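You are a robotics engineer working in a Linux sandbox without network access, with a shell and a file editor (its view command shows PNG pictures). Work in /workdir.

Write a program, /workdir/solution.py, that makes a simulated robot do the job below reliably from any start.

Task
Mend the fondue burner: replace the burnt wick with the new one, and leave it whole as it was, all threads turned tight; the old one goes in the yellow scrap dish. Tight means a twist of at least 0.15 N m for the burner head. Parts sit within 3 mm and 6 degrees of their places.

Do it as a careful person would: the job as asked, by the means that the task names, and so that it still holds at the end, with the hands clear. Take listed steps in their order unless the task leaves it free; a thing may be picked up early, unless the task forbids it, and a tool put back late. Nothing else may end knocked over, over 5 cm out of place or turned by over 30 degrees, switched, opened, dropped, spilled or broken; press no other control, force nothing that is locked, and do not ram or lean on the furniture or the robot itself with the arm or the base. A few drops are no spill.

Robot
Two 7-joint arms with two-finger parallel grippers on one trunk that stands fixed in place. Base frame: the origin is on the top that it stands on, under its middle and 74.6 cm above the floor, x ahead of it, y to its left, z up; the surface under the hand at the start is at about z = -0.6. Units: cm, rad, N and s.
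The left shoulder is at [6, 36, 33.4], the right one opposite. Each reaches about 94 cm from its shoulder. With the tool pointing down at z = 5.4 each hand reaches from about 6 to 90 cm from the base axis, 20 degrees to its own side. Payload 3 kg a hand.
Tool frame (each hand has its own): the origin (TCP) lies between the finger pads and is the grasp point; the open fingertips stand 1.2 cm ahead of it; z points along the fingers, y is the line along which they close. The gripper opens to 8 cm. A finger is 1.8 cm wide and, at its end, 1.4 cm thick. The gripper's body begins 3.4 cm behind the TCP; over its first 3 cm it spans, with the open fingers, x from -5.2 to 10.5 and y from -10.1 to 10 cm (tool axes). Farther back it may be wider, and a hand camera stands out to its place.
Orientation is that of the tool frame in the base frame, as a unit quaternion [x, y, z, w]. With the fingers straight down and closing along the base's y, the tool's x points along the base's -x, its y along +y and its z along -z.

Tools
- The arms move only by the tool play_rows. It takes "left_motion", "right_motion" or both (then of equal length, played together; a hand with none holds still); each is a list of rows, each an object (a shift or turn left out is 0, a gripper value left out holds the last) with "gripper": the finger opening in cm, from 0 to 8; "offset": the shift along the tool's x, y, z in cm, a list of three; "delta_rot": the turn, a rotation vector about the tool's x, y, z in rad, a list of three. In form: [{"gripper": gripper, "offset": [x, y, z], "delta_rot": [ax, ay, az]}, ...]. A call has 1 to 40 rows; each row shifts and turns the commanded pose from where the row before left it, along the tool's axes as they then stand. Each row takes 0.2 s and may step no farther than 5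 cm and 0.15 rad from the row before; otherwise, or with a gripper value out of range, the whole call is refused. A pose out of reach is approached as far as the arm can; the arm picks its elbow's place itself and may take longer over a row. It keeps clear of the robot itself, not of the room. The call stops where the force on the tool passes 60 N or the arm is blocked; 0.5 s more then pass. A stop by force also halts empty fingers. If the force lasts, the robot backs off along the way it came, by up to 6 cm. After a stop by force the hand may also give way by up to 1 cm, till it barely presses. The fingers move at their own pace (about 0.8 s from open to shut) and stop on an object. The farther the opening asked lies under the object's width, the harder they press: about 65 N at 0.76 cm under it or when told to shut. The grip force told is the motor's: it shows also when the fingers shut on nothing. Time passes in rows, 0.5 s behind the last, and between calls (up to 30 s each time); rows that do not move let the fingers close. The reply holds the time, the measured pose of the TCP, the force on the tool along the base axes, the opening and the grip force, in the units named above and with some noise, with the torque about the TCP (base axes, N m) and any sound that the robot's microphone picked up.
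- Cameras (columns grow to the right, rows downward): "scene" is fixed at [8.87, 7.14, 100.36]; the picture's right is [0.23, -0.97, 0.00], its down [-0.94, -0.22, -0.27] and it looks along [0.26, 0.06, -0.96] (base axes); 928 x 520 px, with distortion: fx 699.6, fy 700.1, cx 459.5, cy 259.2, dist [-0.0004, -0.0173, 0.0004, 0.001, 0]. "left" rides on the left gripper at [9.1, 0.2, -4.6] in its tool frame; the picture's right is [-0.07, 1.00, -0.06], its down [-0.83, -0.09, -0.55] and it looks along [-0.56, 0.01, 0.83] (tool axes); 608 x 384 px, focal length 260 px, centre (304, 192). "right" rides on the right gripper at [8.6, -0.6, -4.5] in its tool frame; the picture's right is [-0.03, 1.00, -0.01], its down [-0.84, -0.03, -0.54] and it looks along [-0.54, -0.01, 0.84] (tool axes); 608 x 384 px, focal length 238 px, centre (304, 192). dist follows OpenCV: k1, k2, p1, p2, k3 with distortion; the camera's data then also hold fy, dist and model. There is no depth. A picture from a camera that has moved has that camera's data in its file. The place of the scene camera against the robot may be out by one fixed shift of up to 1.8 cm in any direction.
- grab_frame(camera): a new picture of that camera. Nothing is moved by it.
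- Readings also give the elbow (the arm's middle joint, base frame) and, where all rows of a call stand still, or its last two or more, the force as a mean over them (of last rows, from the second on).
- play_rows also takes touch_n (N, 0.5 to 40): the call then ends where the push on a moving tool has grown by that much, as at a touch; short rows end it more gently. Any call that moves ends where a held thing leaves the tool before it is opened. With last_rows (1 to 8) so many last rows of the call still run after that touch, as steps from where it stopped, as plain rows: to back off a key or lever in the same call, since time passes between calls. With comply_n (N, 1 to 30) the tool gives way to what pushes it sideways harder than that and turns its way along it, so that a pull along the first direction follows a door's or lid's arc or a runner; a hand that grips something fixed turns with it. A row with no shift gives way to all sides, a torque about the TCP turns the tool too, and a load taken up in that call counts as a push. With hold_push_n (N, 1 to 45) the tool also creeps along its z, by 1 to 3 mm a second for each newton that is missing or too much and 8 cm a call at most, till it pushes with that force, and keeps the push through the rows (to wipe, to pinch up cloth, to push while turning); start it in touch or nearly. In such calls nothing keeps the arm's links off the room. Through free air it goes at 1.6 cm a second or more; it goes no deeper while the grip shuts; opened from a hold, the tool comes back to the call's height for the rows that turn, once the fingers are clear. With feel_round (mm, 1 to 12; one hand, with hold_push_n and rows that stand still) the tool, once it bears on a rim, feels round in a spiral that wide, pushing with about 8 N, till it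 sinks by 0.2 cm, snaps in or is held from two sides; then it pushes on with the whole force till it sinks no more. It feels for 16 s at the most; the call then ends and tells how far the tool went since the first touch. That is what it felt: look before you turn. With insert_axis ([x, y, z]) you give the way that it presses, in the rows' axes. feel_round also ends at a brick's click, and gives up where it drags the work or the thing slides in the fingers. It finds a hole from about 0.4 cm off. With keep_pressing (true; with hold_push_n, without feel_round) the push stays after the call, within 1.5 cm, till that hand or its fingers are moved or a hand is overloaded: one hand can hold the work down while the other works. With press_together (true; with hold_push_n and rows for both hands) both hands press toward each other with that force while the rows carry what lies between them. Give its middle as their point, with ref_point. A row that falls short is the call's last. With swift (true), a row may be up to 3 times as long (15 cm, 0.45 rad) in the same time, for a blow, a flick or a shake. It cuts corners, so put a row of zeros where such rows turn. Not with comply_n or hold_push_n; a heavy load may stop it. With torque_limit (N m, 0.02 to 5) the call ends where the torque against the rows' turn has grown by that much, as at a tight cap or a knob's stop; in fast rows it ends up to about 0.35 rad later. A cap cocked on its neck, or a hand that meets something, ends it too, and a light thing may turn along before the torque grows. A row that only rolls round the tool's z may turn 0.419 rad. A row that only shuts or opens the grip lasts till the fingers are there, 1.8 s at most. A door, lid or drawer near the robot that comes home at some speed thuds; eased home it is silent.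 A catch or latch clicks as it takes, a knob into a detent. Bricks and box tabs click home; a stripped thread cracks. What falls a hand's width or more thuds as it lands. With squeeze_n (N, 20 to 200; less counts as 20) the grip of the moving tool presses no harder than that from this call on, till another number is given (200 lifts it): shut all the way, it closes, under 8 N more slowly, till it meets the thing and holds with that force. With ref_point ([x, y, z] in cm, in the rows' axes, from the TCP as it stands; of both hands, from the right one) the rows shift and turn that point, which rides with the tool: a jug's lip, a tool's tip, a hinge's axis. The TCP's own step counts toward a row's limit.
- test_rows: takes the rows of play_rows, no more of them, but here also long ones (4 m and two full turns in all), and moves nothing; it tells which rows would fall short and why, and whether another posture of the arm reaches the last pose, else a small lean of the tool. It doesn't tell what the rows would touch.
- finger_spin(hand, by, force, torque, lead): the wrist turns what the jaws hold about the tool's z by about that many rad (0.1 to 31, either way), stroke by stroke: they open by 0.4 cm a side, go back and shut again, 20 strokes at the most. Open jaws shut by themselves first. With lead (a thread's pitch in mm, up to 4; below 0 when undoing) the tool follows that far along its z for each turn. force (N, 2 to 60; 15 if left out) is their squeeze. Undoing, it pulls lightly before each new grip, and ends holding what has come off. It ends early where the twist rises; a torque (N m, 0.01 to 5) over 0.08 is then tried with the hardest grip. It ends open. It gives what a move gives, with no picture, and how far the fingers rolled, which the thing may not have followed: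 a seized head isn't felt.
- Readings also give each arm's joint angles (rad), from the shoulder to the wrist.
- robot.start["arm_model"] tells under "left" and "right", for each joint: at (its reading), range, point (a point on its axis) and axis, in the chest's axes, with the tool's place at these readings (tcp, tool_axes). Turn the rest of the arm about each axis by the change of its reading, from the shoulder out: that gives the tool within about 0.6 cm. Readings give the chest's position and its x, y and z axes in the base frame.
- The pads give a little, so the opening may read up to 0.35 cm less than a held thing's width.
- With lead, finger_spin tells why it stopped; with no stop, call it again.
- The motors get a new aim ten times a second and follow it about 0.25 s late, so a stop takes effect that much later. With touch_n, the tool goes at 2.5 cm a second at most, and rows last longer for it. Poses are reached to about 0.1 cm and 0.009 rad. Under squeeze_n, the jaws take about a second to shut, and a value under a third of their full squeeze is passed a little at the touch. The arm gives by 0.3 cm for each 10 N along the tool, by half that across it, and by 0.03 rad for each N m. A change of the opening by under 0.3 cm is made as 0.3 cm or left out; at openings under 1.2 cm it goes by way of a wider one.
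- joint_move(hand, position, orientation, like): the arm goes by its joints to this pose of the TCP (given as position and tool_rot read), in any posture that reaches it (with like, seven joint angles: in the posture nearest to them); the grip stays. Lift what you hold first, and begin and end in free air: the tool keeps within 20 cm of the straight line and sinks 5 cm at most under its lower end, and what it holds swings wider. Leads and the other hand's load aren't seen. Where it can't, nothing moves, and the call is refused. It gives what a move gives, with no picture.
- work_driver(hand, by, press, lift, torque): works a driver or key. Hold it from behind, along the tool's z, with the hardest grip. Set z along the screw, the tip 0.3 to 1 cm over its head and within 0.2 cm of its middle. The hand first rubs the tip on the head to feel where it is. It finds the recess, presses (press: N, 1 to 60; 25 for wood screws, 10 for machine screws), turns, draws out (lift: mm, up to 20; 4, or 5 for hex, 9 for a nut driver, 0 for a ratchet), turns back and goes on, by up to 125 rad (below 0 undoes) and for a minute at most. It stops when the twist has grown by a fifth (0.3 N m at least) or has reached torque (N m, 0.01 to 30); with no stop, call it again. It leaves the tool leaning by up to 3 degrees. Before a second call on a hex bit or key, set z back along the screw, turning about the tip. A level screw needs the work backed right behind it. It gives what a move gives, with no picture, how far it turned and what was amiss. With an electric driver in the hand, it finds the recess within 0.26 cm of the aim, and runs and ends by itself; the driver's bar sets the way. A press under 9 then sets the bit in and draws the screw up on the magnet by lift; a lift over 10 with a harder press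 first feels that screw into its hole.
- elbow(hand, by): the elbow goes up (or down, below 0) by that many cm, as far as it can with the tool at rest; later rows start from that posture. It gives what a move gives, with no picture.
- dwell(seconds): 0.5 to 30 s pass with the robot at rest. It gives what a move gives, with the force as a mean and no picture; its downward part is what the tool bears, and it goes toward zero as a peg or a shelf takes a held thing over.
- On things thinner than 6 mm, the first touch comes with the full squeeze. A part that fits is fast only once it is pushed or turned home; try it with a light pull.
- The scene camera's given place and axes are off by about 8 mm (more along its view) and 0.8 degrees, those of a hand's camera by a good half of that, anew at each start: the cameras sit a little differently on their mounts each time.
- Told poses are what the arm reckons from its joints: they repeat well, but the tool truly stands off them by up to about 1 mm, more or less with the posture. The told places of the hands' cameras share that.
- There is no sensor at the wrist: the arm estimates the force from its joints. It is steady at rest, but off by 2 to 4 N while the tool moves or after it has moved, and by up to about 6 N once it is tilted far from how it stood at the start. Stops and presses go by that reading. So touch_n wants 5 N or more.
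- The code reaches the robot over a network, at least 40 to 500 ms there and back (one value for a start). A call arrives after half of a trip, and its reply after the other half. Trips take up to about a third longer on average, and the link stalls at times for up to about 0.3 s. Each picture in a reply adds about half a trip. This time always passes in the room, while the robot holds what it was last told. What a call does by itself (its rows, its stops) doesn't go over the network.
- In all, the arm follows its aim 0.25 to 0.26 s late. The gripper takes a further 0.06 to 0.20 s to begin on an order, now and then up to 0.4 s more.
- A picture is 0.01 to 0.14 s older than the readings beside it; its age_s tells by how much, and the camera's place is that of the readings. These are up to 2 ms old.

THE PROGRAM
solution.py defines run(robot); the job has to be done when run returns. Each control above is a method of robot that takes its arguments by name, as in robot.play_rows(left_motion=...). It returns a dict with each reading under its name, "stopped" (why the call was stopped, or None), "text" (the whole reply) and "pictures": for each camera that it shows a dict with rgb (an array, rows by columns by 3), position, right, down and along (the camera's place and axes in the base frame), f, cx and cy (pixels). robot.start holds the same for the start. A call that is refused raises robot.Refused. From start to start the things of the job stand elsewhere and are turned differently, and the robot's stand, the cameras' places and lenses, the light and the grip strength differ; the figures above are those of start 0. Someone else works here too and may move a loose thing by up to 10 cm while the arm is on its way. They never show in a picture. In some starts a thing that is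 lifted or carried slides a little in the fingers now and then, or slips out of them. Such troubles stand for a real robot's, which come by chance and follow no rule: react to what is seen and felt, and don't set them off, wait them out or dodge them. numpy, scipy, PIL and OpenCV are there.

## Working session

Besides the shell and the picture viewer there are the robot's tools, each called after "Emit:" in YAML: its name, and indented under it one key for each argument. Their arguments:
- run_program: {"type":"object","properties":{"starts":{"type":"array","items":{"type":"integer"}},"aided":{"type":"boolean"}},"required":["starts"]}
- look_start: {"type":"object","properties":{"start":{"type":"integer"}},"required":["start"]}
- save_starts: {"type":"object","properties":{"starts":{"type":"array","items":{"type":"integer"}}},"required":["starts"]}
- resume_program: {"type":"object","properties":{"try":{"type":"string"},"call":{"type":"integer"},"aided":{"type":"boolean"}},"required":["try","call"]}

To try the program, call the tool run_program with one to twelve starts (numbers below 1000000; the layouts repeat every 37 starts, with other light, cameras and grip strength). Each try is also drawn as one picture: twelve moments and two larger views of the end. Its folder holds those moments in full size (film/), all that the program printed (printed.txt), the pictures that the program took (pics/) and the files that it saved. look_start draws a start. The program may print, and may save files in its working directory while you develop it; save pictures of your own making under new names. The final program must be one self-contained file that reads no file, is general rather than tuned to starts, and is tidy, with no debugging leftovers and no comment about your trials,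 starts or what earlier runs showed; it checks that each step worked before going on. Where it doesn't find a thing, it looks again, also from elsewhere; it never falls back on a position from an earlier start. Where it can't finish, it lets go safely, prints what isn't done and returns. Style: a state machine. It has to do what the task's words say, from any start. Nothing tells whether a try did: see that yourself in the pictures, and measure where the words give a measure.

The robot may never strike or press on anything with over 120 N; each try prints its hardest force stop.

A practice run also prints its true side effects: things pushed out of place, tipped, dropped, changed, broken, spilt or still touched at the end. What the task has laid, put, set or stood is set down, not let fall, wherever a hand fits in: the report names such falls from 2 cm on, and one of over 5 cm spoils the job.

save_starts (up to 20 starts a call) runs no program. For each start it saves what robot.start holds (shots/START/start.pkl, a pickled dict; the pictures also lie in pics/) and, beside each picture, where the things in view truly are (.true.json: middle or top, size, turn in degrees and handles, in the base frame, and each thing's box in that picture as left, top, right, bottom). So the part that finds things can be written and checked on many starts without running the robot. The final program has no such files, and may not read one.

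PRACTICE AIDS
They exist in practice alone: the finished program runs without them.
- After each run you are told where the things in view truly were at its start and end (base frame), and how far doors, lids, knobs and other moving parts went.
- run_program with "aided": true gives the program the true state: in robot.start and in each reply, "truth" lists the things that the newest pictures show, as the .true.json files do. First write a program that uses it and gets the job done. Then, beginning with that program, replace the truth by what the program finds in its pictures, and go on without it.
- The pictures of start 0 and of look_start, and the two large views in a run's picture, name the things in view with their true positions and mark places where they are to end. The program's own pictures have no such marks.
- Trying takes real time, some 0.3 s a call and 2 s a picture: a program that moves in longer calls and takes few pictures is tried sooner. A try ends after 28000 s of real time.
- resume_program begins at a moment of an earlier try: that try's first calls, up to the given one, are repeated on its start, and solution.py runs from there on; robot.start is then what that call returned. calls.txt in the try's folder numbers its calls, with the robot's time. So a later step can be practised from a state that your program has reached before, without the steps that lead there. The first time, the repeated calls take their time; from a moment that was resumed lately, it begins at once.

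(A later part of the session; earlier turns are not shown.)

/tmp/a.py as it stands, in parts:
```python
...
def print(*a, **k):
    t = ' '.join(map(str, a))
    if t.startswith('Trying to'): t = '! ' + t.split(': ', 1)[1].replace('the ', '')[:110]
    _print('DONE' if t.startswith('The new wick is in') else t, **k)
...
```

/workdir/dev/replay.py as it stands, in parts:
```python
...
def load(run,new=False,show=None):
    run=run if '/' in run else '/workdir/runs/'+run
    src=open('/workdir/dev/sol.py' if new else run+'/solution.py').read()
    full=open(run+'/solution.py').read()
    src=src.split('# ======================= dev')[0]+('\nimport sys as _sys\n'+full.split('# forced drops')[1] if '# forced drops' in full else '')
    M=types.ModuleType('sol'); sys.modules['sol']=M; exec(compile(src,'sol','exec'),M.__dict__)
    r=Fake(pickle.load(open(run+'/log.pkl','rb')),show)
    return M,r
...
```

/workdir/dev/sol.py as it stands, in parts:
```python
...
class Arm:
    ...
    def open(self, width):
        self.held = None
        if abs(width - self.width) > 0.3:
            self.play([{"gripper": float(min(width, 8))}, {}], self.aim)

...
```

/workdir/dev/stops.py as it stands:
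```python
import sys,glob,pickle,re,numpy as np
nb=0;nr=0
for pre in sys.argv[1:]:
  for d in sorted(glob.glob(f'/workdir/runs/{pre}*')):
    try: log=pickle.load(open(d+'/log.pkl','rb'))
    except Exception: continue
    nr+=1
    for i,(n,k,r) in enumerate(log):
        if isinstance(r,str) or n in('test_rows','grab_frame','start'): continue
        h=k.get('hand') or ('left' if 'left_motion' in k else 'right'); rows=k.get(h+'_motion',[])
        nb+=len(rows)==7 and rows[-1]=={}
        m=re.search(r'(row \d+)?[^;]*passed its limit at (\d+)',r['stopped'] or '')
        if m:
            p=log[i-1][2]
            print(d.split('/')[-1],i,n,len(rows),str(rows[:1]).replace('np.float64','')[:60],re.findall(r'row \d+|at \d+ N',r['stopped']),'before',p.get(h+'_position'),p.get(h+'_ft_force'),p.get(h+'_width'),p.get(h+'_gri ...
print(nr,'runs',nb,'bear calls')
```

```bash
cd /workdir && python - <<'E'
import pickle,numpy as np
from scipy.spatial.transform import Rotation as R
log=pickle.load(open('runs/079_start572/log.pkl','rb'))
t=0
for i,(n,k,r) in enumerate(log):
    if i<205 or isinstance(r,str) or n=='start': continue
    if n=='test_rows': t+=1; continue
    if n=='grab_frame': print(i,'grab'); continue
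    h=k.get('hand') or ('left' if 'left_motion' in k else 'right'); z=R.from_quat(r[h+'_tool_rot']).as_matrix()[:,2]
    print(i,f'({t}t)' if t else '',n[:5],len(k.get(h+'_motion',[])),r[h+'_position'],'tilt %.2f to %.0f'%(np.arccos(-z[2].clip(-1,1)),np.degrees(np.arctan2(-z[1],-z[0]))),'w',r[h+'_width'],np.round(r[h+'_joint angles'],2),(r['stopped'] or '')[:90]); t=0
print(log[307][2]['text'][:1200]); print(log[306][2]['text'][:600])
print(log[0][2]['arm_model']['right']['range'])
E
```

```text
205  play_ 20 [31.11, 9.23, 8.1] tilt 0.00 to 19 w 3.8 [ 0.72  0.39  0.32  2.33 -0.26  0.46  0.58] 
206  play_ 1 [31.11, 9.23, 8.1] tilt 0.00 to 19 w 3.8 [ 0.71  0.39  0.32  2.33 -0.26  0.46  0.58] 
207  play_ 8 [31.14, 9.21, 7.9] tilt 0.00 to 19 w 3.8 [ 0.72  0.39  0.32  2.32 -0.27  0.46  0.58] stopped in row 5 (right hand): the force on the tool changed by as much as was asked; the 
208  play_ 2 [31.16, 9.23, 8.0] tilt 0.00 to 19 w 3.8 [ 0.72  0.39  0.32  2.32 -0.26  0.46  0.58] 
209  play_ 2 [31.16, 9.23, 7.99] tilt 0.00 to 19 w 2.55 [ 0.72  0.39  0.32  2.32 -0.26  0.46  0.59] 
210  play_ 7 [31.17, 9.24, 7.98] tilt 0.00 to -44 w 2.55 [ 0.72  0.39  0.32  2.32 -0.26  0.46  0.59] 
211  play_ 7 [31.18, 9.24, 7.98] tilt 0.01 to -26 w 2.55 [ 0.72  0.39  0.32  2.33 -0.26  0.46  0.59] 
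212  play_ 7 [31.19, 9.21, 7.96] tilt 0.01 to -30 w 2.55 [ 0.55  0.42  0.47  2.32 -0.4   0.48 -0.12] 
213  play_ 7 [31.18, 9.21, 7.96] tilt 0.01 to -30 w 2.55 [ 0.55  0.42  0.47  2.32 -0.4   0.48 -0.12] 
214  play_ 7 [31.18, 9.21, 7.96] tilt 0.01 to -30 w 2.55 [ 0.55  0.42  0.47  2.32 -0.4   0.48 -0.12] 
215  play_ 4 [31.14, 9.17, 8.26] tilt 0.01 to -30 w 2.55 [ 0.55  0.41  0.48  2.32 -0.39  0.48 -0.13] 
216  play_ 4 [31.13, 9.2, 8.77] tilt 0.01 to -30 w 2.55 [ 0.54  0.4   0.48  2.32 -0.38  0.49 -0.13] 
217  play_ 4 [31.12, 9.24, 9.23] tilt 0.01 to -30 w 2.55 [ 0.53  0.39  0.49  2.32 -0.37  0.5  -0.14] 
218 grab
219  play_ 14 [31.14, 9.25, 11.19] tilt 0.01 to -30 w 2.55 [ 0.51  0.34  0.53  2.33 -0.32  0.54 -0.18] 
220 grab
222 (1t) play_ 17 [36.39, -1.07, 8.3] tilt 0.00 to 150 w 2.55 [ 0.32  0.3   0.48  2.5  -0.36  0.4  -0.98] 
223 grab
225 (1t) play_ 13 [36.43, -1.08, 8.25] tilt 0.00 to 150 w 2.55 [ 0.3   0.3   0.49  2.5  -0.37  0.4  -0.98] 
226  play_ 7 [36.46, -1.11, 5.89] tilt 0.00 to 150 w 2.55 [ 0.35  0.37  0.42  2.48 -0.45  0.35 -0.92] 
227  play_ 24 [36.41, -1.08, 5.03] tilt 0.00 to 60 w 2.55 [ 0.37  0.39  0.4   2.48 -0.48  0.33 -0.9 ] stopped in row 12 (right hand): the force on the tool changed by as much as was asked; the
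228  play_ 2 [36.4, -1.08, 5.03] tilt 0.00 to 15 w 3.56 [ 0.37  0.39  0.4   2.48 -0.48  0.33 -0.9 ] 
229  play_ 7 [36.39, -1.13, 9.01] tilt 0.00 to 15 w 3.56 [ 0.28  0.28  0.52  2.51 -0.34  0.41 -1.  ] 
232 (2t) play_ 18 [29.44, 26.9, 16.88] tilt 0.00 to -94 w 3.56 [ 0.74  0.63  0.56  1.7  -0.4   0.92 -0.63] 
233 grab
236 (2t) play_ 11 [31.19, 9.18, 20.29] tilt 0.00 to -94 w 3.56 [ 0.39  0.12  0.68  2.32 -0.11  0.73 -0.95] 
237 grab
239 (1t) play_ 2 [31.18, 9.2, 20.29] tilt 0.01 to -165 w 4.76 [ 0.39  0.12  0.68  2.32 -0.12  0.73 -0.94] 
240  play_ 17 [31.18, 9.21, 9.75] tilt 0.00 to 154 w 4.76 [ 0.48  0.39  0.55  2.32 -0.41  0.52 -0.87] 
241 grab
243 (1t) play_ 8 [31.18, 9.19, 9.67] tilt 0.00 to 154 w 4.76 [ 0.48  0.39  0.55  2.32 -0.42  0.52 -0.87] 
244  play_ 7 [31.21, 9.23, 6.91] tilt 0.00 to 154 w 4.76 [ 0.52  0.46  0.49  2.3  -0.49  0.48 -0.83] 
245  play_ 13 [31.17, 9.22, 5.72] tilt 0.00 to 127 w 4.76 [ 0.54  0.49  0.47  2.3  -0.52  0.46 -0.81] 
246  play_ 2 [31.18, 9.22, 5.72] tilt 0.00 to 154 w 3.38 [ 0.54  0.49  0.47  2.3  -0.52  0.46 -0.81] 
247  play_ 4 [31.21, 9.21, 6.2] tilt 0.00 to 154 w 3.38 [ 0.53  0.48  0.48  2.3  -0.5   0.46 -0.81] 
248  play_ 4 [31.17, 9.23, 6.57] tilt 0.00 to 154 w 3.38 [ 0.52  0.47  0.49  2.3  -0.5   0.47 -0.82] 
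249  play_ 4 [31.16, 9.2, 7.1] tilt 0.00 to 154 w 3.38 [ 0.52  0.46  0.5   2.31 -0.48  0.48 -0.83] 
250 grab
251  play_ 14 [31.15, 9.19, 8.95] tilt 0.00 to 127 w 3.38 [ 0.48  0.41  0.54  2.32 -0.44  0.51 -0.86] 
252 grab
255 (2t) play_ 16 [29.29, 27.02, 12.31] tilt 0.00 to -20 w 3.38 [ 0.72  0.72  0.57  1.7  -0.49  0.86 -0.94] 
256 grab
259 (2t) play_ 8 [29.19, 27.12, 7.55] tilt 0.00 to -20 w 3.38 [ 0.76  0.81  0.52  1.68 -0.53  0.8  -0.91] 
260 grab
263 (2t) play_ 4 [29.21, 27.12, 7.56] tilt 0.00 to -20 w 3.38 [ 0.76  0.81  0.52  1.68 -0.53  0.8  -0.91] 
264  play_ 7 [29.22, 27.14, 5.12] tilt 0.00 to -20 w 3.38 [ 0.77  0.86  0.5   1.67 -0.55  0.76 -0.9 ] 
265  play_ 24 [29.21, 27.18, 4.19] tilt 0.00 to -20 w 3.38 [ 0.78  0.87  0.49  1.66 -0.56  0.75 -0.9 ] stopped in row 14 (right hand): the force on the tool changed by as much as was asked; the
266  play_ 2 [29.2, 27.1, 4.17] tilt 0.00 to -20 w 4.39 [ 0.78  0.87  0.49  1.66 -0.56  0.75 -0.9 ] 
267  play_ 7 [29.27, 27.12, 8.21] tilt 0.00 to -20 w 4.39 [ 0.75  0.8   0.53  1.68 -0.52  0.8  -0.92] 
270 (2t) play_ 7 [29.18, 27.18, 18.0] tilt 0.00 to -20 w 4.39 [ 0.7   0.64  0.61  1.69 -0.43  0.96 -0.97] 
271 grab
274 (2t) play_ 27 [19.57, 22.22, 14.73] tilt 0.49 to -20 w 4.39 [0.7  0.49 0.58 2.04 0.36 0.71 1.29] 
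275 grab
280 (4t) play_ 2 [19.57, 22.22, 14.73] tilt 0.49 to -20 w 4.78 [0.7  0.49 0.58 2.04 0.36 0.71 1.29] 
282 (1t) play_ 40 [14.25, 21.26, 10.43] tilt 0.42 to -80 w 4.78 [ 0.83  0.49  0.47  2.32 -0.6   0.01 -0.88] 
283  play_ 7 [12.55, 22.63, 6.25] tilt 0.47 to -80 w 4.78 [ 1.09  0.6   0.23  2.26 -0.61 -0.15 -0.81] 
284 grab
297 (12t) play_ 9 [12.08, 22.27, 6.42] tilt 0.60 to -101 w 4.78 [ 0.77  0.67  0.59  2.09 -2.16  0.26  1.1 ] 
298  play_ 8 [12.39, 23.82, 4.02] tilt 0.60 to -101 w 4.78 [ 0.79  0.77  0.57  2.02 -2.18  0.29  1.09] 
299  play_ 12 [12.57, 24.48, 3.12] tilt 0.60 to -101 w 4.78 [ 0.8   0.8   0.57  1.99 -2.18  0.29  1.08] 
300  play_ 2 [12.58, 24.49, 3.05] tilt 0.59 to -101 w 3.4 [ 0.8   0.8   0.56  1.98 -2.17  0.29  1.06] 
301  play_ 23 [12.17, 22.61, 5.76] tilt 0.59 to -101 w 3.4 [ 0.77  0.7   0.59  2.08 -2.15  0.27  1.08] 
304 (2t) play_ 24 [22.06, -0.14, 7.09] tilt 0.60 to -100 w 3.4 [-0.44  0.8   1.13  2.66 -2.54  0.39  1.53] 
305 grab
307 (1t) play_ 4 [22.14, -0.21, 7.05] tilt 0.60 to -101 w 3.4 [-0.44  0.81  1.13  2.67 -2.55  0.4   1.54] 
308  play_ 7 [22.13, -0.2, 4.71] tilt 0.60 to -101 w 3.4 [-0.43  0.93  1.06  2.65 -2.59  0.47  1.48] 
309  play_ 24 [22.09, -0.18, 3.76] tilt 0.60 to -101 w 3.4 [-0.42  0.96  1.04  2.64 -2.62  0.49  1.47] stopped in row 14 (right hand): the force on the tool changed by as much as was asked; the
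310  play_ 2 [22.1, -0.18, 3.76] tilt 0.60 to -101 w 4.42 [-0.42  0.96  1.04  2.64 -2.62  0.49  1.47] 
311  play_ 7 [21.68, -2.42, 7.06] tilt 0.60 to -101 w 4.42 [-0.56  0.85  1.15  2.73 -2.57  0.42  1.47] 
312  play_ 12 [21.65, -2.38, 21.11] tilt 0.60 to -101 w 4.42 [-1.49  0.36  2.18  2.88 -1.72 -0.09  1.  ] stopped in row 5 (right hand): the arm was blocked (arm near the robot's body); the comman
313  play_ 14 [21.63, -2.43, 7.06] tilt 0.60 to -101 w 4.42 [-0.59  0.89  1.15  2.74 -2.55  0.45  1.4 ] 
314  play_ 6 [21.65, -2.52, 10.26] tilt 0.60 to -101 w 4.42 [-0.67  0.78  1.28  2.77 -2.44  0.37  1.39] 
315  play_ 11 [21.75, -2.51, 27.16] tilt 0.61 to -100 w 4.42 [-2.01  0.32  2.86  2.62 -2.51 -0.38  2.04] 
316  play_ 11 [21.66, -2.48, 10.31] tilt 0.60 to -101 w 4.42 [-0.63  0.71  1.28  2.76 -2.49  0.33  1.52] 
317  play_ 5 [21.6, -2.51, 13.49] tilt 0.60 to -101 w 4.42 [-0.75  0.59  1.45  2.77 -2.39  0.22  1.52] 
318  play_ 10 [21.68, -2.48, 26.89] tilt 0.60 to -101 w 4.42 [-2.01  0.32  2.88  2.61 -2.54 -0.37  2.09] 
319  play_ 7 [21.66, -2.44, 13.46] tilt 0.61 to -100 w 4.42 [-0.74  0.57  1.44  2.76 -2.44  0.2   1.58] 
320  play_ 5 [21.64, -2.43, 16.7] tilt 0.61 to -100 w 4.42 [-0.93  0.47  1.66  2.77 -2.32  0.08  1.54] 
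321  play_ 9 [21.73, -2.57, 27.43] tilt 0.61 to -100 w 4.42 [-2.01  0.33  2.87  2.61 -2.54 -0.38  2.08] 
322  play_ 4 [21.62, -2.34, 16.67] tilt 0.61 to -100 w 4.42 [-0.92  0.48  1.65  2.77 -2.31  0.09  1.52] 
323  play_ 5 [21.68, -2.39, 19.89] tilt 0.61 to -100 w 4.42 [-1.24  0.36  1.98  2.78 -2.16 -0.06  1.46] 
324  play_ 8 [21.79, -2.45, 27.78] tilt 0.61 to -100 w 4.42 [-2.01  0.33  2.86  2.6  -2.53 -0.39  2.06] 
325  play_ 3 [21.61, -2.42, 19.9] tilt 0.61 to -101 w 4.42 [-1.25  0.35  2.    2.76 -2.22 -0.07  1.53] 
326  play_ 5 [21.67, -2.39, 23.08] tilt 0.61 to -101 w 4.42 [-1.81  0.28  2.57  2.73 -2.2  -0.25  1.61] 
327  play_ 7 [21.79, -2.38, 27.61] tilt 0.61 to -100 w 4.42 [-2.    0.33  2.85  2.6  -2.54 -0.39  2.07] 
328  play_ 2 [21.66, -2.4, 23.04] tilt 0.61 to -101 w 4.42 [-1.7   0.29  2.51  2.7  -2.37 -0.23  1.82] 
329  play_ 7 [21.78, -2.44, 27.59] tilt 0.61 to -100 w 4.42 [-2.02  0.33  2.88  2.61 -2.52 -0.38  2.06] 
330  play_ 2 [21.63, -2.36, 23.08] tilt 0.60 to -101 w 4.42 [-1.73  0.28  2.53  2.69 -2.35 -0.24  1.79] 
331  play_ 7 [21.69, -2.44, 27.6] tilt 0.62 to -100 w 4.42 [-2.04  0.33  2.88  2.62 -2.48 -0.39  2.02] 
332  play_ 2 [21.73, -2.41, 23.06] tilt 0.60 to -101 w 4.42 [-1.74  0.28  2.53  2.7  -2.31 -0.24  1.74] 
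333  play_ 7 [21.77, -2.44, 27.54] tilt 0.61 to -100 w 4.42 [-2.02  0.33  2.88  2.6  -2.52 -0.39  2.06] 
334  play_ 2 [21.75, -2.38, 23.08] tilt 0.61 to -101 w 4.42 [-1.71  0.28  2.51  2.7  -2.34 -0.24  1.78] 
335  play_ 7 [21.78, -2.46, 27.68] tilt 0.61 to -100 w 4.42 [-2.02  0.33  2.86  2.6  -2.52 -0.39  2.06] 
336  play_ 2 [21.68, -2.36, 23.01] tilt 0.61 to -100 w 4.42 [-1.69  0.29  2.49  2.7  -2.34 -0.23  1.78] 
337  play_ 7 [21.81, -2.39, 27.6] tilt 0.61 to -100 w 4.42 [-2.02  0.33  2.88  2.6  -2.54 -0.39  2.08] 
338  play_ 2 [21.64, -2.4, 23.0] tilt 0.61 to -100 w 4.42 [-1.69  0.29  2.49  2.7  -2.35 -0.23  1.79] 
t: 573.7
left_position: [38.39, 55.86, 43.97]
left_tool_rot: [0.125, 0.992, -0.001, 0.0]
left_ft_force: [0.4, 0.1, 0.0]
left_wrist_torque: [-0.25, 0.06, -0.07]
left_width: 8.0
left_grip_force: 0.1
left_joint angles: [-0.316, -0.579, -0.185, 2.344, -0.103, 1.372, -0.702]
left_elbow: [-4.5, 34.2, 64.3]
right_position: [22.14, -0.21, 7.05]
right_tool_rot: [-0.613, 0.732, 0.187, 0.23]
right_ft_force: [-0.4, 0.0, -1.9]
right_wrist_torque: [0.07, -0.01, -0.03]
right_width: 3.4
right_grip_force: 19.0
right_joint angles: [-0.445, 0.808, 1.131, 2.667, -2.552, 0.398, 1.541]
right_elbow: [32.0, -40.08, 52.7]
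right joints allow a turn about the tool's z of: [1.396, -5.76]
chest position: [-0.0, -0.0, 33.41]
chest axes: [[1.0, 0.0, 0.0], [0.0, 1.0, 0.0], [0.0, 0.0, 1.0]]
every row is in reach
[[-2.86234, 2.86234], [-1.72788, 1.72788], [-2.86234, 2.86234], [0.10472, 3.03687], [-2.86234, 2.86234], [-0.57596, 3.12414], [-3.64774, 2.07694]]
```

```bash
cd /workdir && sed -n 330,610p src/f_handling.py; cat src/g_machine.py
```

```text
            merit, view = self.look_for(name, guess, goal)
            if merit > PLAUSIBLE:
                return view
            doubtful.append((merit, place.things[name]))
        if place.accept(name, doubtful):
            merit, view = self.look_for(name, place.things[name], goal)
            if merit:
                return view
        raise Mishap(f"the {name} is nowhere to be seen")

    def check_hold(self, view):
        """See how the held thing sits in the fingers now."""
        arm = self.arm
        body, others = self.place.things[arm.held], self.place.all_but(arm.held)
        roll = 0.02 if KINDS[arm.held].period else 0
        best = fit([view], body, others, spreads((0.03, 0.03, 0.03), (0.005, 0.005, roll)), FROM_NEAR, arm.pose)
        for slid_by in (0, 1.2):
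            slid = fit([view], body.moved(pose(slid_by * arm.pose[:3, 2])), others,
                       spreads((0.4, 0.05, 0.4), (0.02, 0.2, roll)), FROM_AFAR, arm.pose)
            if slid.score > best.score + 0.05 + 0.1 * slid_by:
                best = slid
        arm.hold(arm.held, inverse(arm.pose) @ best.body.pose)

    # ---- picking up and putting down

    def hover_over(self, name):
        tool = self.plan_grasp(name)
        self.arm.open(self.opening_for(name, tool))
        self.travel(backed_off(tool, HOVER))
        return tool

    def grasp(self, name):
        """Shut the fingers on a thing, after a look from above and one from close by."""
        place, whole = self.place, self.place.whole_of(name)
        from_above = self.find(name)
        if whole != STAND:
            on_plate = flat_distance(place.things[name].position, place.things[STAND].position) < PLATE.radius
            place.spot(STAND, from_above, least=0 if on_plate else LIKELY)  # it may have been moved into the way
        self.hover_over(name)
        if not place.confirm(whole, [from_above, self.look()]):
            place.doubt(whole)
            raise Mishap(f"the {name} is no longer where it was")
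        self.close_on(name, self.hover_over(name))

    def close_on(self, name, tool):
        """Go down round a thing and shut. On the head, the fingertips first feel for the shoulder under its collar."""
        arm, kind, body = self.arm, KINDS[name], self.place.body(name)
        tumbled = self.place.has_tumbled(name)
        by_collar = name == HEAD and not tumbled
        touched = arm.feel_to(backed_off(tool, -0.5 * by_collar))
        if apart(arm.pose, tool)[0] > 0.45 + LONGEST_THREAD * by_collar:
            self.place.doubt(name)
            raise Mishap(f"the fingers met something before they were round the {name}")
        if touched:
            arm.move(backed_off(arm.aim, 0.08))
        arm.shut(kind.squeeze)
        width, leeway = (np.ptp(self.as_held(name).points[:, 1]), 0.6) if tumbled else (kind.width * body.scale, 0.35)
        if abs(arm.width - width) > leeway:
            self.place.doubt(name)
            raise Mishap(f"the fingers did not get hold of the {name}")

    def shift_grip(self, tool):
        arm = self.arm
        arm.open(KINDS[HEAD].opening)
        arm.move(backed_off(arm.aim, 0.3), backed_off(tool, 0.3))
        self.close_on(HEAD, tool)

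    def loosen(self, push):
        """Turn the grasped head back in short steps, pressing harder if it resists. Tells whether it gave."""
        arm = self.arm
        self.collar_height = min(self.collar_height, arm.pose[2, 3])
        slack, twists = arm.twist_at_rest(), []
        while len(twists) < 4 or (max(twists[-3:]) > RUNS_FREELY and len(twists) < 12):
            arm.bear(HOLD_HARD if max(twists, default=0) > RUNS_FREELY else push)
            arm.roll(-0.15, THREAD_PITCH, twist=0.04)
            twists.append(slack - arm.twist)
        print("loosen", round(arm.push), " ".join("%.0f" % (100 * t) for t in twists))  #DEV
        arm.bear(0)
        return np.mean(twists[-3:]) < RUNS_FREELY

    def unscrew(self):
        """Turn the grasped head back, stroke by stroke, till it has come up its thread and rises no more."""
        arm, risen = self.arm, -np.inf
        stroke_start = pose(arm.aim[:3, 3], pointing_down(arm.easy_yaw(arm.aim[:3, 3]) - STROKE / 2))
        for _ in range(10):
            self.shift_grip(at_height(stroke_start, arm.pose[2, 3]))
            before, risen = risen, arm.pose[2, 3] - self.collar_height
            if risen > before + 0.55 * THREAD_PITCH * STROKE / (2 * np.pi):
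                self.turn_back(STROKE, HOLD_LIGHTLY if risen > SHORTEST_THREAD / 2 else HOLD_DOWN)
            elif risen > SHORTEST_THREAD:
                return self.turn_back(STROKE / 3, HOLD_LIGHTLY)
            elif self.loosen(HOLD_HARD):
                risen = -np.inf
            else:
                raise Mishap("the burner head does not come up its thread")

    def turn_back(self, angle, push):
        self.arm.bear(push)
        self.arm.roll(-angle, THREAD_PITCH)
        self.arm.bear(0)

    def run_down(self):
        """Spin the head, which stands on its thread, down till it begins to bind. The hand has to be on its axis."""
        arm, head = self.arm, self.place.things[HEAD]
        tool = pose(apply(head.matrix, KINDS[HEAD].grip), pointing_down(bearing(-arm.pose[:3, 0])))
        off_by, leaning = apart(tool, arm.pose)
        arm.held = None
        if off_by > 0.15 or leaning > 0.04:
            self.shift_grip(tool)
        for _ in range(3):
            arm.spin(by=16, force=40, lead=10 * THREAD_PITCH, torque=0.08)
            if arm.stopped:
                break

    def as_held(self, name):
        """A grasped thing in the tool frame. The flat pads have centred it and squared it up."""
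        body = self.place.body(name).moved(inverse(self.arm.pose))
        axis = body.pose[:3, 2]
        square = axis * ((0, 1, 0) if abs(axis[1]) > 0.7 else (1, 0, 1))
        turned = turn(swing(axis, square / np.linalg.norm(square)))
        if KINDS[name].two_way and square @ HANDIEST_AXIS < 0:
            turned = turn([0, np.pi, 0]) @ turned
        return body.moved(pose(body.middle * (1, 0, 1), turned) @ pose(-body.middle))

    def take(self, name):
        """Note that the grasped thing now goes with the hand. The head's depth in it has been felt."""
        self.place.unmount(name)
        body = self.as_held(name)
        felt = apply(body.matrix, KINDS[name].grip)[2] * (name == HEAD and tilt_of(-body.pose) < 0.1)
        self.arm.hold(name, shifted(body.pose, -felt * UP))

    def burner_came_along(self, since):
        """Whether the burner looks more as if it hung from the hand than as if it stood where it was."""
        arm, place, view = self.arm, self.place, self.look()
        stand, others = place.body(STAND), place.all_but(STAND)
        standing = fit([view], stand, others, spreads((0.5, 0.5, 0), (0, 0, 0.2)))
        hanging = fit([view], stand.moved(arm.pose @ inverse(since)), others,
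                      spreads((0.1, 0.1, 0), (0.2, 0.2, 0.2)), frame=arm.pose)
        if standing.score < max(hanging.score + 0.15, 0.6): print("lift", arm.held, round(standing.score, 2), round(hanging.score, 2))  #DEV
        if standing.score < max(hanging.score, 0.7 * FITS_WELL):
            return True
        place.spot(STAND, view, least=LIKELY)
        return False

    def lift(self):
        """Lift the held thing, off the burner bit by bit. If it still holds fast after a centimetre, set it back."""
        arm, name, low = self.arm, self.arm.held, self.arm.aim
        from_burner = self.place.on_burner(name)
        poses = np.array(arm.way([self.way_up()], 1.5 * CREEP))
        for stage in np.split(poses, (3, 6, 9)) if from_burner else [poses]:
            arm.follow([*stage, stage[-1]])
            should_be_free = apart(low, stage[-1])[0] > 1
            stuck = should_be_free and (arm.push < -STUCK_FROM or (from_burner and self.burner_came_along(low)))
            if stuck or arm.stopped:
                self.set_back(low)
                raise Mishap(f"the {name} does not come free")

    def set_back(self, tool):
        arm = self.arm
        for _ in range(3):  # a weight that goes off the hand feels like a touch
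            if arm.push < 5 and not arm.is_at(tool):
                arm.feel_to(tool)
        arm.bear(0)
        arm.held = None

    def pick_up(self, name):
        if self.held != name:
            self.grasp(name)
            if name == HEAD and self.place.on_burner(HEAD) and tilt_of(self.place.body(HEAD).pose) < 0.08:
                self.unscrew()
            self.take(name)
            self.lift()

    def pick_up_upright(self, name):
        """A thing that can only be taken aslant is first stood in the open and taken anew."""
        for _ in range(4):
            self.pick_up(name)
            if tilt_of(-self.arm.held_pose) < 0.1:
                return
            self.put_aside()
        raise Mishap(f"the {name} can't be taken upright")

    def let_go(self):
        arm = self.arm
        arm.open(arm.width + 1.0)
        arm.move(backed_off(arm.aim, HOVER), step=2 * GENTLE)

    def set_down(self, spots):
        arm = self.arm
        self.travel(shifted(self.plan_set_down(spots), ABOVE_SEAT * UP))
        self.check_hold(self.look())
        tool = self.plan_set_down(spots)
        self.travel(shifted(tool, ABOVE_SEAT * UP))
        touched = arm.feel_to(shifted(tool, -1.5 * UP), slow_for=2.3)
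        if not touched or arm.pose[2, 3] > tool[2, 3] + 1.0:
            raise Mishap(f"the {arm.held} did not come down on the spot")
        self.let_go()

    def can_take_again(self, name, spot):
        kind, obstacles = KINDS[name], self.place.obstacles(name)
        jaws = fingers(kind.opening)
        return any(min(self.gaps(pose(spot + kind.grip[2] * UP, pointing_down(yaw)), jaws, obstacles)) > 0.3
                   for yaw in YAWS[::2])

    def put_aside(self):
        name = self.arm.held
        spots, cost = self.place.free_spots(name)
        cost += 5 * np.maximum(2 - self.ease(self.arm, spots), 0)
        cost += 2 * np.maximum(28 - flat_distance(spots, self.other_shoulder(self.arm)), 0)
        cost += sum(10 * (flat_distance(spots, failed[:3, 3]) < 5) for _, failed in self.shunned)
        best = []
        for spot in spots[cost.argsort()]:
            if len(best) < 3 and all(flat_distance(spot, other) > 2.5 for other in best):
                if KINDS[name].period or self.can_take_again(name, spot):
                    best.append(spot)
        self.set_down(best)

    def put_straight_down(self):
        self.arm.feel_to(at_height(self.arm.aim, self.place.board[2, 3] - BOARD_THICKNESS))
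        self.let_go()

    def put_in_dish(self):
        place = self.place
        for _ in range(3):
            floor = place.things[DISH].position + DISH_FLOOR * UP
            self.travel(shifted(self.plan_set_down([floor]), 8 * UP))
            if place.spot(DISH, self.look()) and flat_distance(floor, place.things[DISH].position) < 4:
                return self.set_down([place.things[DISH].position + DISH_FLOOR * UP])
        raise Mishap("the dish is no longer where it was")

    def lower_onto_seat(self, short_by=0.0):
        """Bring the held part over the burner, line it up by sight, and lower it till it bears."""
        arm, place, name = self.arm, self.place, self.arm.held
        over_pins = max(KINDS[STAND].shape.height + 2 - KINDS[name].seat, ABOVE_SEAT)
        self.travel(shifted(self.plan_seating(), over_pins * UP))
        for height, then in ((over_pins, ABOVE_SEAT), (ABOVE_SEAT, ABOVE_SEAT - 0.4)):
            view = self.look()
            self.check_hold(view)
            if not place.spot(STAND, view):
                raise Mishap("the burner is no longer where it was")
            tool = self.plan_seating()
            arm.move(shifted(tool, height * UP), shifted(tool, then * UP))

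        def too_high():
            return place.things[name].position[2] > place.seated(name).position[2] + short_by + 0.25

        for _ in range(3):  # the force is read so roughly that a touch may be none
            if too_high() and arm.push < 15:
                arm.feel_to(shifted(tool, -0.5 * UP), slow_for=2.4)
        if too_high():
            arm.feel_round()
        if too_high():
            raise Mishap(f"the {name} does not go down onto its seat")

    def check_seat(self, name):
        """Look at a part from close by and from higher up. If it sits where it belongs, note that and tell so."""
        arm, place = self.arm, self.place
        views = [self.look()]
        arm.move(backed_off(arm.aim, 7))
        views.append(self.look())
        place.unmount(name)
        place.things[name] = place.seated(name)
        if place.confirm(STAND, views) and place.confirm(name, views):
            body = place.things[name]
            if np.linalg.norm(body.middle - place.seated(name).middle) < 0.28 and tilt_of(body.pose) < 0.09:
                place.mount(name)
        return name in place.mounted

    def turn_burner(self, angle):
        """Turn the whole burner about its axis, by the pot support in the fingers."""
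        stand = self.place.things[STAND]
        motions = [pose(stand.position, turn(share * angle * UP)) @ pose(-stand.position)
                   for share in np.linspace(0, 1, 20)]
        self.choose([(0, motions[-1] @ self.arm.aim)], SUPPORT)
        self.arm.move(*(motion @ self.arm.aim for motion in motions))
        self.place.things[STAND] = stand.moved(motions[-1])


# ---------------------------------------------------------------- the job

class State(Enum):
    SURVEY = "find the burner, the dish and the new wick"
    REMOVE_SUPPORT = "lift off the pot support"
    REMOVE_SNUFFER = "lift off the snuffer"
    LOOSEN_HEAD = "loosen the burner head"
    REMOVE_HEAD = "unscrew the burner head"
    SCRAP_WICK = "put the burnt wick in the scrap dish"
    FIT_WICK = "put the new wick in"
    FIT_HEAD = "screw the burner head on"
    TIGHTEN_HEAD = "tighten the burner head"
    FIT_SNUFFER = "put the snuffer back"
    FIT_SUPPORT = "put the pot support back"
    SQUARE_BURNER = "turn the burner back to how it stood"
    INSPECT = "look the work over"
    CLEAR_HANDS = "take the hands away"
    DONE = "done"


TRIES_PER_STATE = 10
STAND_MAY_TURN = 0.35

# Twists in N m. Both lie well over the 0.15 asked for, since the reading is rough.
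AT_THE_STOP = 0.62
SURELY_TIGHT = 0.3


class Job:
    """The state machine. Each state's method does one step, checks it and names the next state."""

    def __init__(self, robot):
        self.hands = Handler(robot)
        self.place = self.hands.place
        self.stand_yaw = None

    def run(self):
        state, tries = State.SURVEY, Counter()
        while state is not State.DONE:
            tries[state] += 1
            if tries[state] > TRIES_PER_STATE:
                return self.give_up(state)
            try:
                state = getattr(self, state.name.lower())()
                self.hands.shunned.clear()
                self.place.mirages.clear()
            except (Mishap, self.hands.robot.Refused) as trouble:
                print(f"Trying to {state.value}: {trouble}.")
                self.hands.shun_last_choice()
                self.safely(self.back_away)
        print("The new wick is in, the burner is whole with its head tight, and the burnt wick is in the dish.")

    def safely(self, action):
        try:
            action()
        except (Mishap, self.hands.robot.Refused) as trouble:
            print(f"While getting clear: {trouble}.")

    def back_away(self):
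        arm = self.hands.arm
        if arm and arm.pose[2, 3] < 20:
            if not arm.held and 0.5 < arm.width < arm.held_width + 0.5:
                arm.open(arm.width + 1.0)
            arm.move(self.hands.way_up(), step=2 * GENTLE)

    def give_up(self, state):
        hands = self.hands
        for way_to_let_go in (hands.put_aside, hands.put_straight_down):
            if hands.held:
                self.safely(way_to_let_go)
        self.safely(hands.withdraw)
        steps = list(State)
        print("Not done: " + "; ".join(step.value for step in steps[steps.index(state):-1]) + ".")

    def survey(self):
        hands, place = self.hands, self.place
        if not any(arm.calibrated for arm in hands.arms) and not any(map(place.find_burner, hands.first_views())):
            raise Mishap("the burner is nowhere to be seen")
        hands.find(DISH)
        hands.find(NEW_WICK)
        self.stand_yaw = yaw_of(place.things[STAND].pose)
        spots, cost = place.free_spots(SUPPORT)
        hands.use_arm_for(spots[cost.argmin()], place.things[STAND].position)
        return State.REMOVE_SUPPORT

    def remove_support(self):
        self.hands.pick_up(SUPPORT)
        self.hands.put_aside()
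        return State.REMOVE_SNUFFER

    def remove_snuffer(self):
        self.hands.pick_up(SNUFFER)
        self.hands.put_aside()
        return State.LOOSEN_HEAD

    def loosen_head(self):
        hands, place = self.hands, self.place
        hands.grasp(HEAD)
        stand = place.things[STAND].pose
        gave = hands.loosen(HOLD_HARD if hands.shunned else HOLD_DOWN)
        hands.let_go()
        hands.find(STAND)
        if abs(wrap(apart(stand, place.things[STAND].pose)[1], THIRD)) > 0.35:
            raise Mishap("the stand turned along with the head")
        if not gave:
            raise Mishap("the burner head is still tight")
        return State.REMOVE_HEAD

    def remove_head(self):
        self.hands.pick_up(HEAD)
        self.hands.put_aside()
        return State.SCRAP_WICK

    def scrap_wick(self):
        hands, place = self.hands, self.place
        if not hands.held:
            hands.find(DISH)
        hands.pick_up(OLD_WICK)
        hands.put_in_dish()
        if not self.is_scrapped():
            raise Mishap("the burnt wick is not in the dish")
        return State.INSPECT if SUPPORT in place.mounted else State.FIT_WICK

    def is_scrapped(self):
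        self.place.spot(DISH, self.hands.find(OLD_WICK))
        return self.place.in_dish(OLD_WICK)

    def fit(self, name):
        hands = self.hands
        hands.pick_up_upright(name)
        hands.lower_onto_seat()
        hands.let_go()
        if not hands.check_seat(name):
            raise Mishap(f"the {name} does not sit right")

    def fit_wick(self):
        self.fit(NEW_WICK)
        return State.FIT_HEAD

    def fit_head(self):
        hands = self.hands
        hands.pick_up_upright(HEAD)
        hands.lower_onto_seat(short_by=LONGEST_THREAD)
        hands.run_down()
        hands.let_go()
        if not hands.check_seat(HEAD):
            raise Mishap("the burner head has not run down its thread")
        return State.TIGHTEN_HEAD

    def tighten_head(self):
        """Turn in small steps, reading the twist at rest, till it shoots up or stays high as something slips."""
        hands = self.hands
        hands.grasp(HEAD)
        arm = hands.arm
        slack, twists = arm.twist_at_rest(), np.zeros(1)
        arm.bear(HOLD_DOWN)
        while twists[-1] < AT_THE_STOP and np.sum(twists > SURELY_TIGHT) < 28 and len(twists) < 130:
            if len(twists) % 40 == 0:  # the fingers or the stand may be slipping
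                arm.bear(HOLD_HARD)
            arm.roll(0.012, THREAD_PITCH)
            twists = np.append(twists, arm.twist - slack)
        arm.bear(0)
        print("tight", len(twists), round(arm.pose[2, 3] - hands.collar_height, 2), " ".join("%.0f" % (100 * t) for t in twists[-6:]))  #DEV
        hands.let_go()
        if twists[-1] < AT_THE_STOP and np.sum(twists > SURELY_TIGHT) < 8:
            raise Mishap("the burner head is not tight yet")
        return State.FIT_SNUFFER

    def fit_snuffer(self):
        self.fit(SNUFFER)
        return State.FIT_SUPPORT

    def fit_support(self):
        self.fit(SUPPORT)
        return State.SQUARE_BURNER

    def square_burner(self):
        """If the stand has turned far along with the head, turn it back by the pot support."""
        def turned():
            return wrap(yaw_of(self.place.things[STAND].pose) - self.stand_yaw, THIRD)

        hands = self.hands
        hands.find(STAND)
        print("turned", round(turned(), 2))  #DEV
        if abs(turned()) > STAND_MAY_TURN:
            hands.grasp(SUPPORT)
            hands.turn_burner(-turned())
            hands.let_go()
            if not hands.check_seat(SUPPORT):
                return State.FIT_SUPPORT
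            if abs(turned()) > STAND_MAY_TURN:
                raise Mishap("the burner has not turned back")
        return State.INSPECT

    def inspect(self):
        return State.CLEAR_HANDS if self.is_scrapped() else State.SCRAP_WICK

    def clear_hands(self):
        self.hands.withdraw()
        return State.DONE


def run(robot):
    Job(robot).run()
```

```bash
cd /workdir && ls dev; cat dev/replay.py; cat dev/ed.py; cat dev/rechoose.py; cat dev/leans.py
```

```text
best.awk
cands.py
case.py
cases
cases.py
casts.py
collect.py
cols.py
dims.py
dims2.py
drop.py
e1.py
e10.py
e2.py
e3.py
e4.py
e5.py
e6.py
e7.py
e8.py
e9.py
ed.py
elbows.py
exp_loosen.py
exp_tight.py
final_v6.py
final_v7.py
final_v8.py
final_v9.py
g1.py
g156.py
geo.py
lay.py
leans.py
lib0.py
lifts.py
loosen.py
map.py
merits.py
mont.py
moves.py
olds.py
out.py
pic.py
rechoose.py
replay.py
restore.py
rises.py
short.py
showmap.py
snap.py
sol.py
solution_029.py
sounds.py
spike.py
spins.py
src_v1
src_v2
src_v3
src_v4
src_v5
src_v6
src_v7
src_v8
src_v9
state.txt
state_at.py
stops.py
survey.py
t_leaf.py
t_scene.py
tail.py
tints.py
tmp141.png
truth.py
turn.py
twists.py
views.py
w182.png
w182.py
wickonly.py
worse.py
wrist.py
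x1.py
x2.py
zoom.py
"""replay.py RUN [-c] [-new] [-m] : replays a try's log through its own program (or the new one)"""
import sys,pickle,types,inspect,numpy as np,cv2,copy,os
np.set_printoptions(suppress=True,precision=2,linewidth=200)
NAMES={'snuffer':'snuffer'}
class End(BaseException): pass
class Fake:
    class Refused(Exception): pass
    def __init__(s,log,show):
        s.log=log; s.i=0; s.upto=9999; s.start=log[0][2]; s.truth={}; s.fresh={}; s.show=show; s.note(s.start)
    def note(s,rep):
        if rep.get('truth') is not None and rep.get('pictures'):
            s.fresh={t['name']:t for t in rep['truth']}; s.truth.update(s.fresh)
    def __getattr__(s,name):
        def call(**k):
            s.i+=1
            if s.i>=len(s.log) or s.i>s.upto: raise End('log ends')
            n,kk,rep=s.log[s.i]
            if n!=name: raise End(f'diverged at {s.i}: {name} for {n}')
            if isinstance(rep,str): print(s.i,name,'REFUSED',rep[:150]); raise s.Refused(rep)
            s.note(rep)
            if s.show and s.show[0]<=s.i<=s.show[1]:
                who='<'.join(f.function for f in inspect.stack(0)[1:7] if f.function not in('_dropping_follow','play','follow','run','<module>','main'))
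                h=kk.get('hand') or ('left' if 'left_motion' in kk else 'right')
                if name=='grab_frame': print(s.i,'grab',kk['camera'],who)
                elif name=='test_rows':
                    if 'short' in rep['text']: print(s.i,'test',h,rep['text'][:170].replace('\n',' '))
                else:
                    extra=[l for l in rep['text'].split('\n') if not l.startswith(('left_','right_','chest','t:','stopped','left joints allow','right joints allow','stops so far'))]
                    print(s.i,'t%.0f'%rep['t'],h[0],who[:38],rep[h+'_position'],'F',rep[h+'_ft_force'],'Tz',rep[h+'_wrist_torque'][2],'w',rep[h+'_width'],'j3,7',rep[h+'_joint angles'][2],rep[h+'_joint angles'][6],(rep['stopped'] or '').replace('stopped in ','').replace('the force on the tool changed by as much as was asked; the commanded pose now lies on the row','TOUCH#').split('#')[0][:150],str(extra)[:200] if extra else '')
            return rep
        return call
def true_middle(M,th):
    c=np.array(th['centre'],float)
    if th['name']=='pot support' and th['tilt']<10: c-=1.1*M.heading(np.radians(th['yaw']+90))
    return c
def err(M,r,name,body):
    th=r.fresh.get(name) or r.truth.get(name) or (r.truth.get('burner head') if name=='burner stand' else None)
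    if not th: return '?'
    s='err %s tilt %.0f/%.0f'%(body.middle-true_middle(M,th),np.degrees(M.tilt_of(body.pose)),th['tilt'])
    p=M.KINDS[name].period
    if p: s+=' yaw %.1f'%np.degrees(M.wrap(M.bearing(body.pose[:3,0])-np.radians(th['yaw']+90),p))
    return s+('' if name in r.fresh else ' (old)')
def overlay(M,view,body,others,z=2):
    im=cv2.resize((view.rgb[...,::-1]*255).astype(np.uint8),None,fx=z,fy=z,interpolation=cv2.INTER_CUBIC)
    P,u,n,c=M.outline(view,view.camera,body,others)[:4]
    if len(u):
        o,s=M.edges_across(view,u,n,c,4); ok=(s*np.exp(-0.5*(o/0.8)**2)).sum(1)>0.2
        for a,k in zip(u,ok): cv2.circle(im,(int(round((a[0]+.5)*z-.5)),int(round((a[1]+.5)*z-.5))),1,(255,255,0) if k else (255,0,255),-1)
    return im
def load(run,new=False,show=None):
    run=run if '/' in run else '/workdir/runs/'+run
    src=open('/workdir/dev/sol.py' if new else run+'/solution.py').read()
    full=open(run+'/solution.py').read()
    src=src.split('# ======================= dev')[0]+('\nimport sys as _sys\n'+full.split('# forced drops')[1] if '# forced drops' in full else '')
    M=types.ModuleType('sol'); sys.modules['sol']=M; exec(compile(src,'sol','exec'),M.__dict__)
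    r=Fake(pickle.load(open(run+'/log.pkl','rb')),show)
    return M,r
def main():
    a=sys.argv[2:]
    opt=lambda k,d=None:[int(x) for x in a[a.index(k)+1].split(',')] if k in a else d
    M,r=load(sys.argv[1],'-new' in a,opt('-c')); rng=opt('-m',[0,-1]); pics=opt('-p',[]); ims=[]
    on=lambda:rng[0]<=r.i<=rng[1]
    if '-c' in a or '-m' in a: r.upto=max(rng[1],opt('-c',[0,0])[1])
    M.print=lambda *x:print('   >>>',r.i,*x)
    om=M.Workplace.match
    def match(s,name,views,body,*x,**k):
        merit,b=om(s,name,views,body,*x,**k)
        if on():
            sc=M.fit(views,b,s.all_but(name),M.spreads((1e-3,)*3,(0,0,0)),M.FROM_AFAR[-1:]).score
            print('  ',r.i,'match',name,len(views),'merit %.2f edge %.2f like'%(merit,sc),np.array([M.likeness(v,b,s.all_but(name))[0] for v in views]),err(M,r,name,b))
        if r.i in pics: ims.append(overlay(M,views[-1],b,s.all_but(name)))
        return merit,b
    M.Workplace.match=match
    oh=M.Handler.check_hold
    def hold(s,view,*x,**k):
        n=s.arm.held; before=s.place.things[n]; out=oh(s,view,*x,**k); b=s.place.things[n]
        if on(): print('  ',r.i,'hold',n,'edge %.2f'%M.fit([view],b,s.place.all_but(n),M.spreads((1e-3,)*3,(0,0,0)),M.FROM_AFAR[-1:]).score,'was',err(M,r,n,before),'now',err(M,r,n,b))
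        if r.i in pics: ims.append(overlay(M,view,b,s.place.all_but(n)))
        return out
    M.Handler.check_hold=hold
    oc=M.Handler.calibrate
    def cal(s):
        oc(s)
        if on(): print('  ',r.i,'calib',s.arm.side,s.arm.camera_error*[1,1,1,100,100,100,100],'scale %.3f'%s.place.things[M.STAND].scale,err(M,r,M.STAND,s.place.things[M.STAND]),'z %.2f'%s.place.board[2,3],'half',s.place.board_half)
    M.Handler.calibrate=cal
    try: M.run(r)
    except End as e: print(e)
    if ims:
        ims=ims[:6]
        while len(ims)%2 and len(ims)>1: ims.append(ims[0]*0)
        cv2.imwrite('/workdir/pics/m.png',np.vstack([np.hstack(ims[i:i+2]) for i in range(0,len(ims),2)]))
if __name__=='__main__': main()
def sub(f,a,b):
    import glob
    f=glob.glob('/workdir/src/'+f+'*')[0] if len(f)==1 else f
    s=open(f).read(); assert s.count(a)==1,(f,a,s.count(a)); open(f,'w').write(s.replace(a,b))
def between(f,a,b,new):
    import glob
    f=glob.glob('/workdir/src/'+f+'*')[0]; s=open(f).read(); assert s.count(a)==1,(f,a); i=s.index(a); j=s.index(b,i) if b else len(s)
    open(f,'w').write(s[:i]+new+s[j:])
"""what the new cost would rank first at each choose() of a logged run, where it differs from the old"""
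import sys,types; sys.path.insert(0,'/workdir/dev'); import replay, numpy as np
N=types.ModuleType('new'); sys.modules['new']=N; exec(open('/workdir/dev/sol.py').read(),N.__dict__)
M,r=replay.load(sys.argv[1]); M.print=lambda *x:None
oc=M.Handler.choose; n=[0]
def choose(s,options,to_grasp=None):
    obs=s.place.obstacles(but=to_grasp or s.arm.held); n[0]+=1
    jaws=lambda t:M.fingers(s.opening_for(to_grasp,t) if to_grasp else s.arm.width+1)
    old=np.array([c+s.awkwardness(t,jaws(t),obs) for c,t in options])
    new=np.array([c+N.Handler.awkwardness(s,t,jaws(t),obs) if o<old.min()+7 else np.inf for (c,t),o in zip(options,old)])
    d=lambda t:'%s tilt %.2f toward %.0f'%(t[:3,3],M.tilt_of(-t),np.degrees(M.bearing(-t[:3,2])))
    if np.isfinite(old.min()) and new[old.argmin()]>new.min()+1e-6: print(sys.argv[1],r.i,to_grasp or s.arm.held,d(options[old.argmin()][1]),'->',d(options[new.argmin()][1]))
    return oc(s,options,to_grasp)
M.Handler.choose=choose
try: M.run(r)
except replay.End as e: print(e)
print(n,'choices')
import sys,glob,pickle,re,numpy as np
for pre in sys.argv[1:]:
  for d in sorted(glob.glob(f'/workdir/runs/{pre}*')):
    try: log=pickle.load(open(d+'/log.pkl','rb'))
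    except Exception: continue
    out=[];hard=None
    for i,(n,k,r) in enumerate(log):
        if isinstance(r,str) or n in('test_rows','grab_frame'): continue
        for l in r['text'].split('\n'):
            if 'leant' in l or 'struck' in l or 'bumped' in l:
                h='left' if 'left' in l else 'right'
                out.append(f"   {i} {n} {l} at {r[h+'_position']} j {r[h+'_joint angles']}")
            if l.startswith('hardest press'): hard=l
    print(d.split('/')[-1],hard or '', end='\n' if (out or hard) else ' ')
    for o in out: print(o)
```

```bash
cd /workdir && cat > dev/flips.py <<'E'
import pickle,sys,glob,numpy as np
from scipy.spatial.transform import Rotation as R
for pat in sys.argv[1:]:
  for d in sorted(glob.glob(f'/workdir/runs/{pat}*')):
    try: log=pickle.load(open(d+'/log.pkl','rb'))
    except Exception: continue
    out=[];prev={'left':False,'right':False}
    for i,(n,k,r) in enumerate(log):
        if isinstance(r,str) or n in('start','test_rows','grab_frame','dwell'): continue
        h=k.get('hand') or ('left' if 'left_motion' in k else 'right')
        j=r[h+'_joint angles']; fl=abs(j[4])>1.57
        z=R.from_quat(r[h+'_tool_rot']).as_matrix()[:,2]
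        if fl!=prev[h]: out.append(f"{i}{h[0]}{'+' if fl else '-'}{n[:1]} {np.round(r[h+'_position']).astype(int).tolist()} t{np.arccos(-z[2].clip(-1,1)):.1f} j3={j[2]:.1f}")
        prev[h]=fl
    if out: print(d.split('/')[-1],' | '.join(out))
E
python dev/flips.py 079 075 076 077 062 068; python dev/leans.py 079; python dev/stops.py 079 | tail -12
```

```text
079_start572 297r+p [12, 22, 6] t0.6 j3=0.6
075_start276 279r+p [12, 22, 6] t0.6 j3=0.5 | 294r-p [21, 9, 44] t0.6 j3=2.2
076_start403 273r+p [12, 17, 14] t0.5 j3=1.2 | 278r-p [13, 22, 6] t0.3 j3=0.7
076_start424 281r+p [12, 22, 6] t0.6 j3=0.7 | 299r-p [23, 9, 44] t0.0 j3=2.1
076_start461 284r+p [12, 22, 6] t0.6 j3=0.6 | 302r-p [29, -6, 44] t0.6 j3=2.6
076_start498 274r+p [11, 17, 15] t0.5 j3=0.9 | 312r-p [13, 23, 8] t0.4 j3=0.7
077_start20 67l+p [30, -11, 8] t0.6 j3=0.2 | 76l-p [14, -9, 6] t0.0 j3=0.4
068_start218 279r+p [12, 17, 14] t0.5 j3=0.5 | 284r-p [17, 19, 10] t0.3 j3=0.4 | 300r+p [26, -6, 4] t0.3 j3=0.4 | 303r-p [26, -8, 7] t0.3 j3=0.4
068_start239 294r+p [24, 10, 14] t0.6 j3=0.3 | 296r-p [24, 8, 15] t0.4 j3=-0.1 | 368r+p [30, -4, 7] t0.5 j3=0.1 | 377r-p [30, -4, 18] t0.0 j3=0.2
068_start292 284r+p [11, 17, 14] t0.5 j3=1.0 | 289r-p [17, 19, 9] t0.3 j3=0.7
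068_start313 256r+p [11, 17, 15] t0.5 j3=0.8 | 291r-p [18, 18, 12] t0.5 j3=0.7
068_start329 294r+p [26, -6, 7] t0.3 j3=0.4 | 301r-p [26, -7, 7] t0.3 j3=0.4
068_start350 301r+p [24, 10, 13] t0.6 j3=0.4 | 303r-p [24, 8, 14] t0.4 j3=-0.1 | 376r+p [30, -4, 7] t0.4 j3=-0.2 | 385r-p [30, -4, 18] t0.0 j3=0.4
079_start207  079_start208  079_start209  079_start343  079_start440  079_start477  079_start535  079_start572  8 runs 250 bear calls
```

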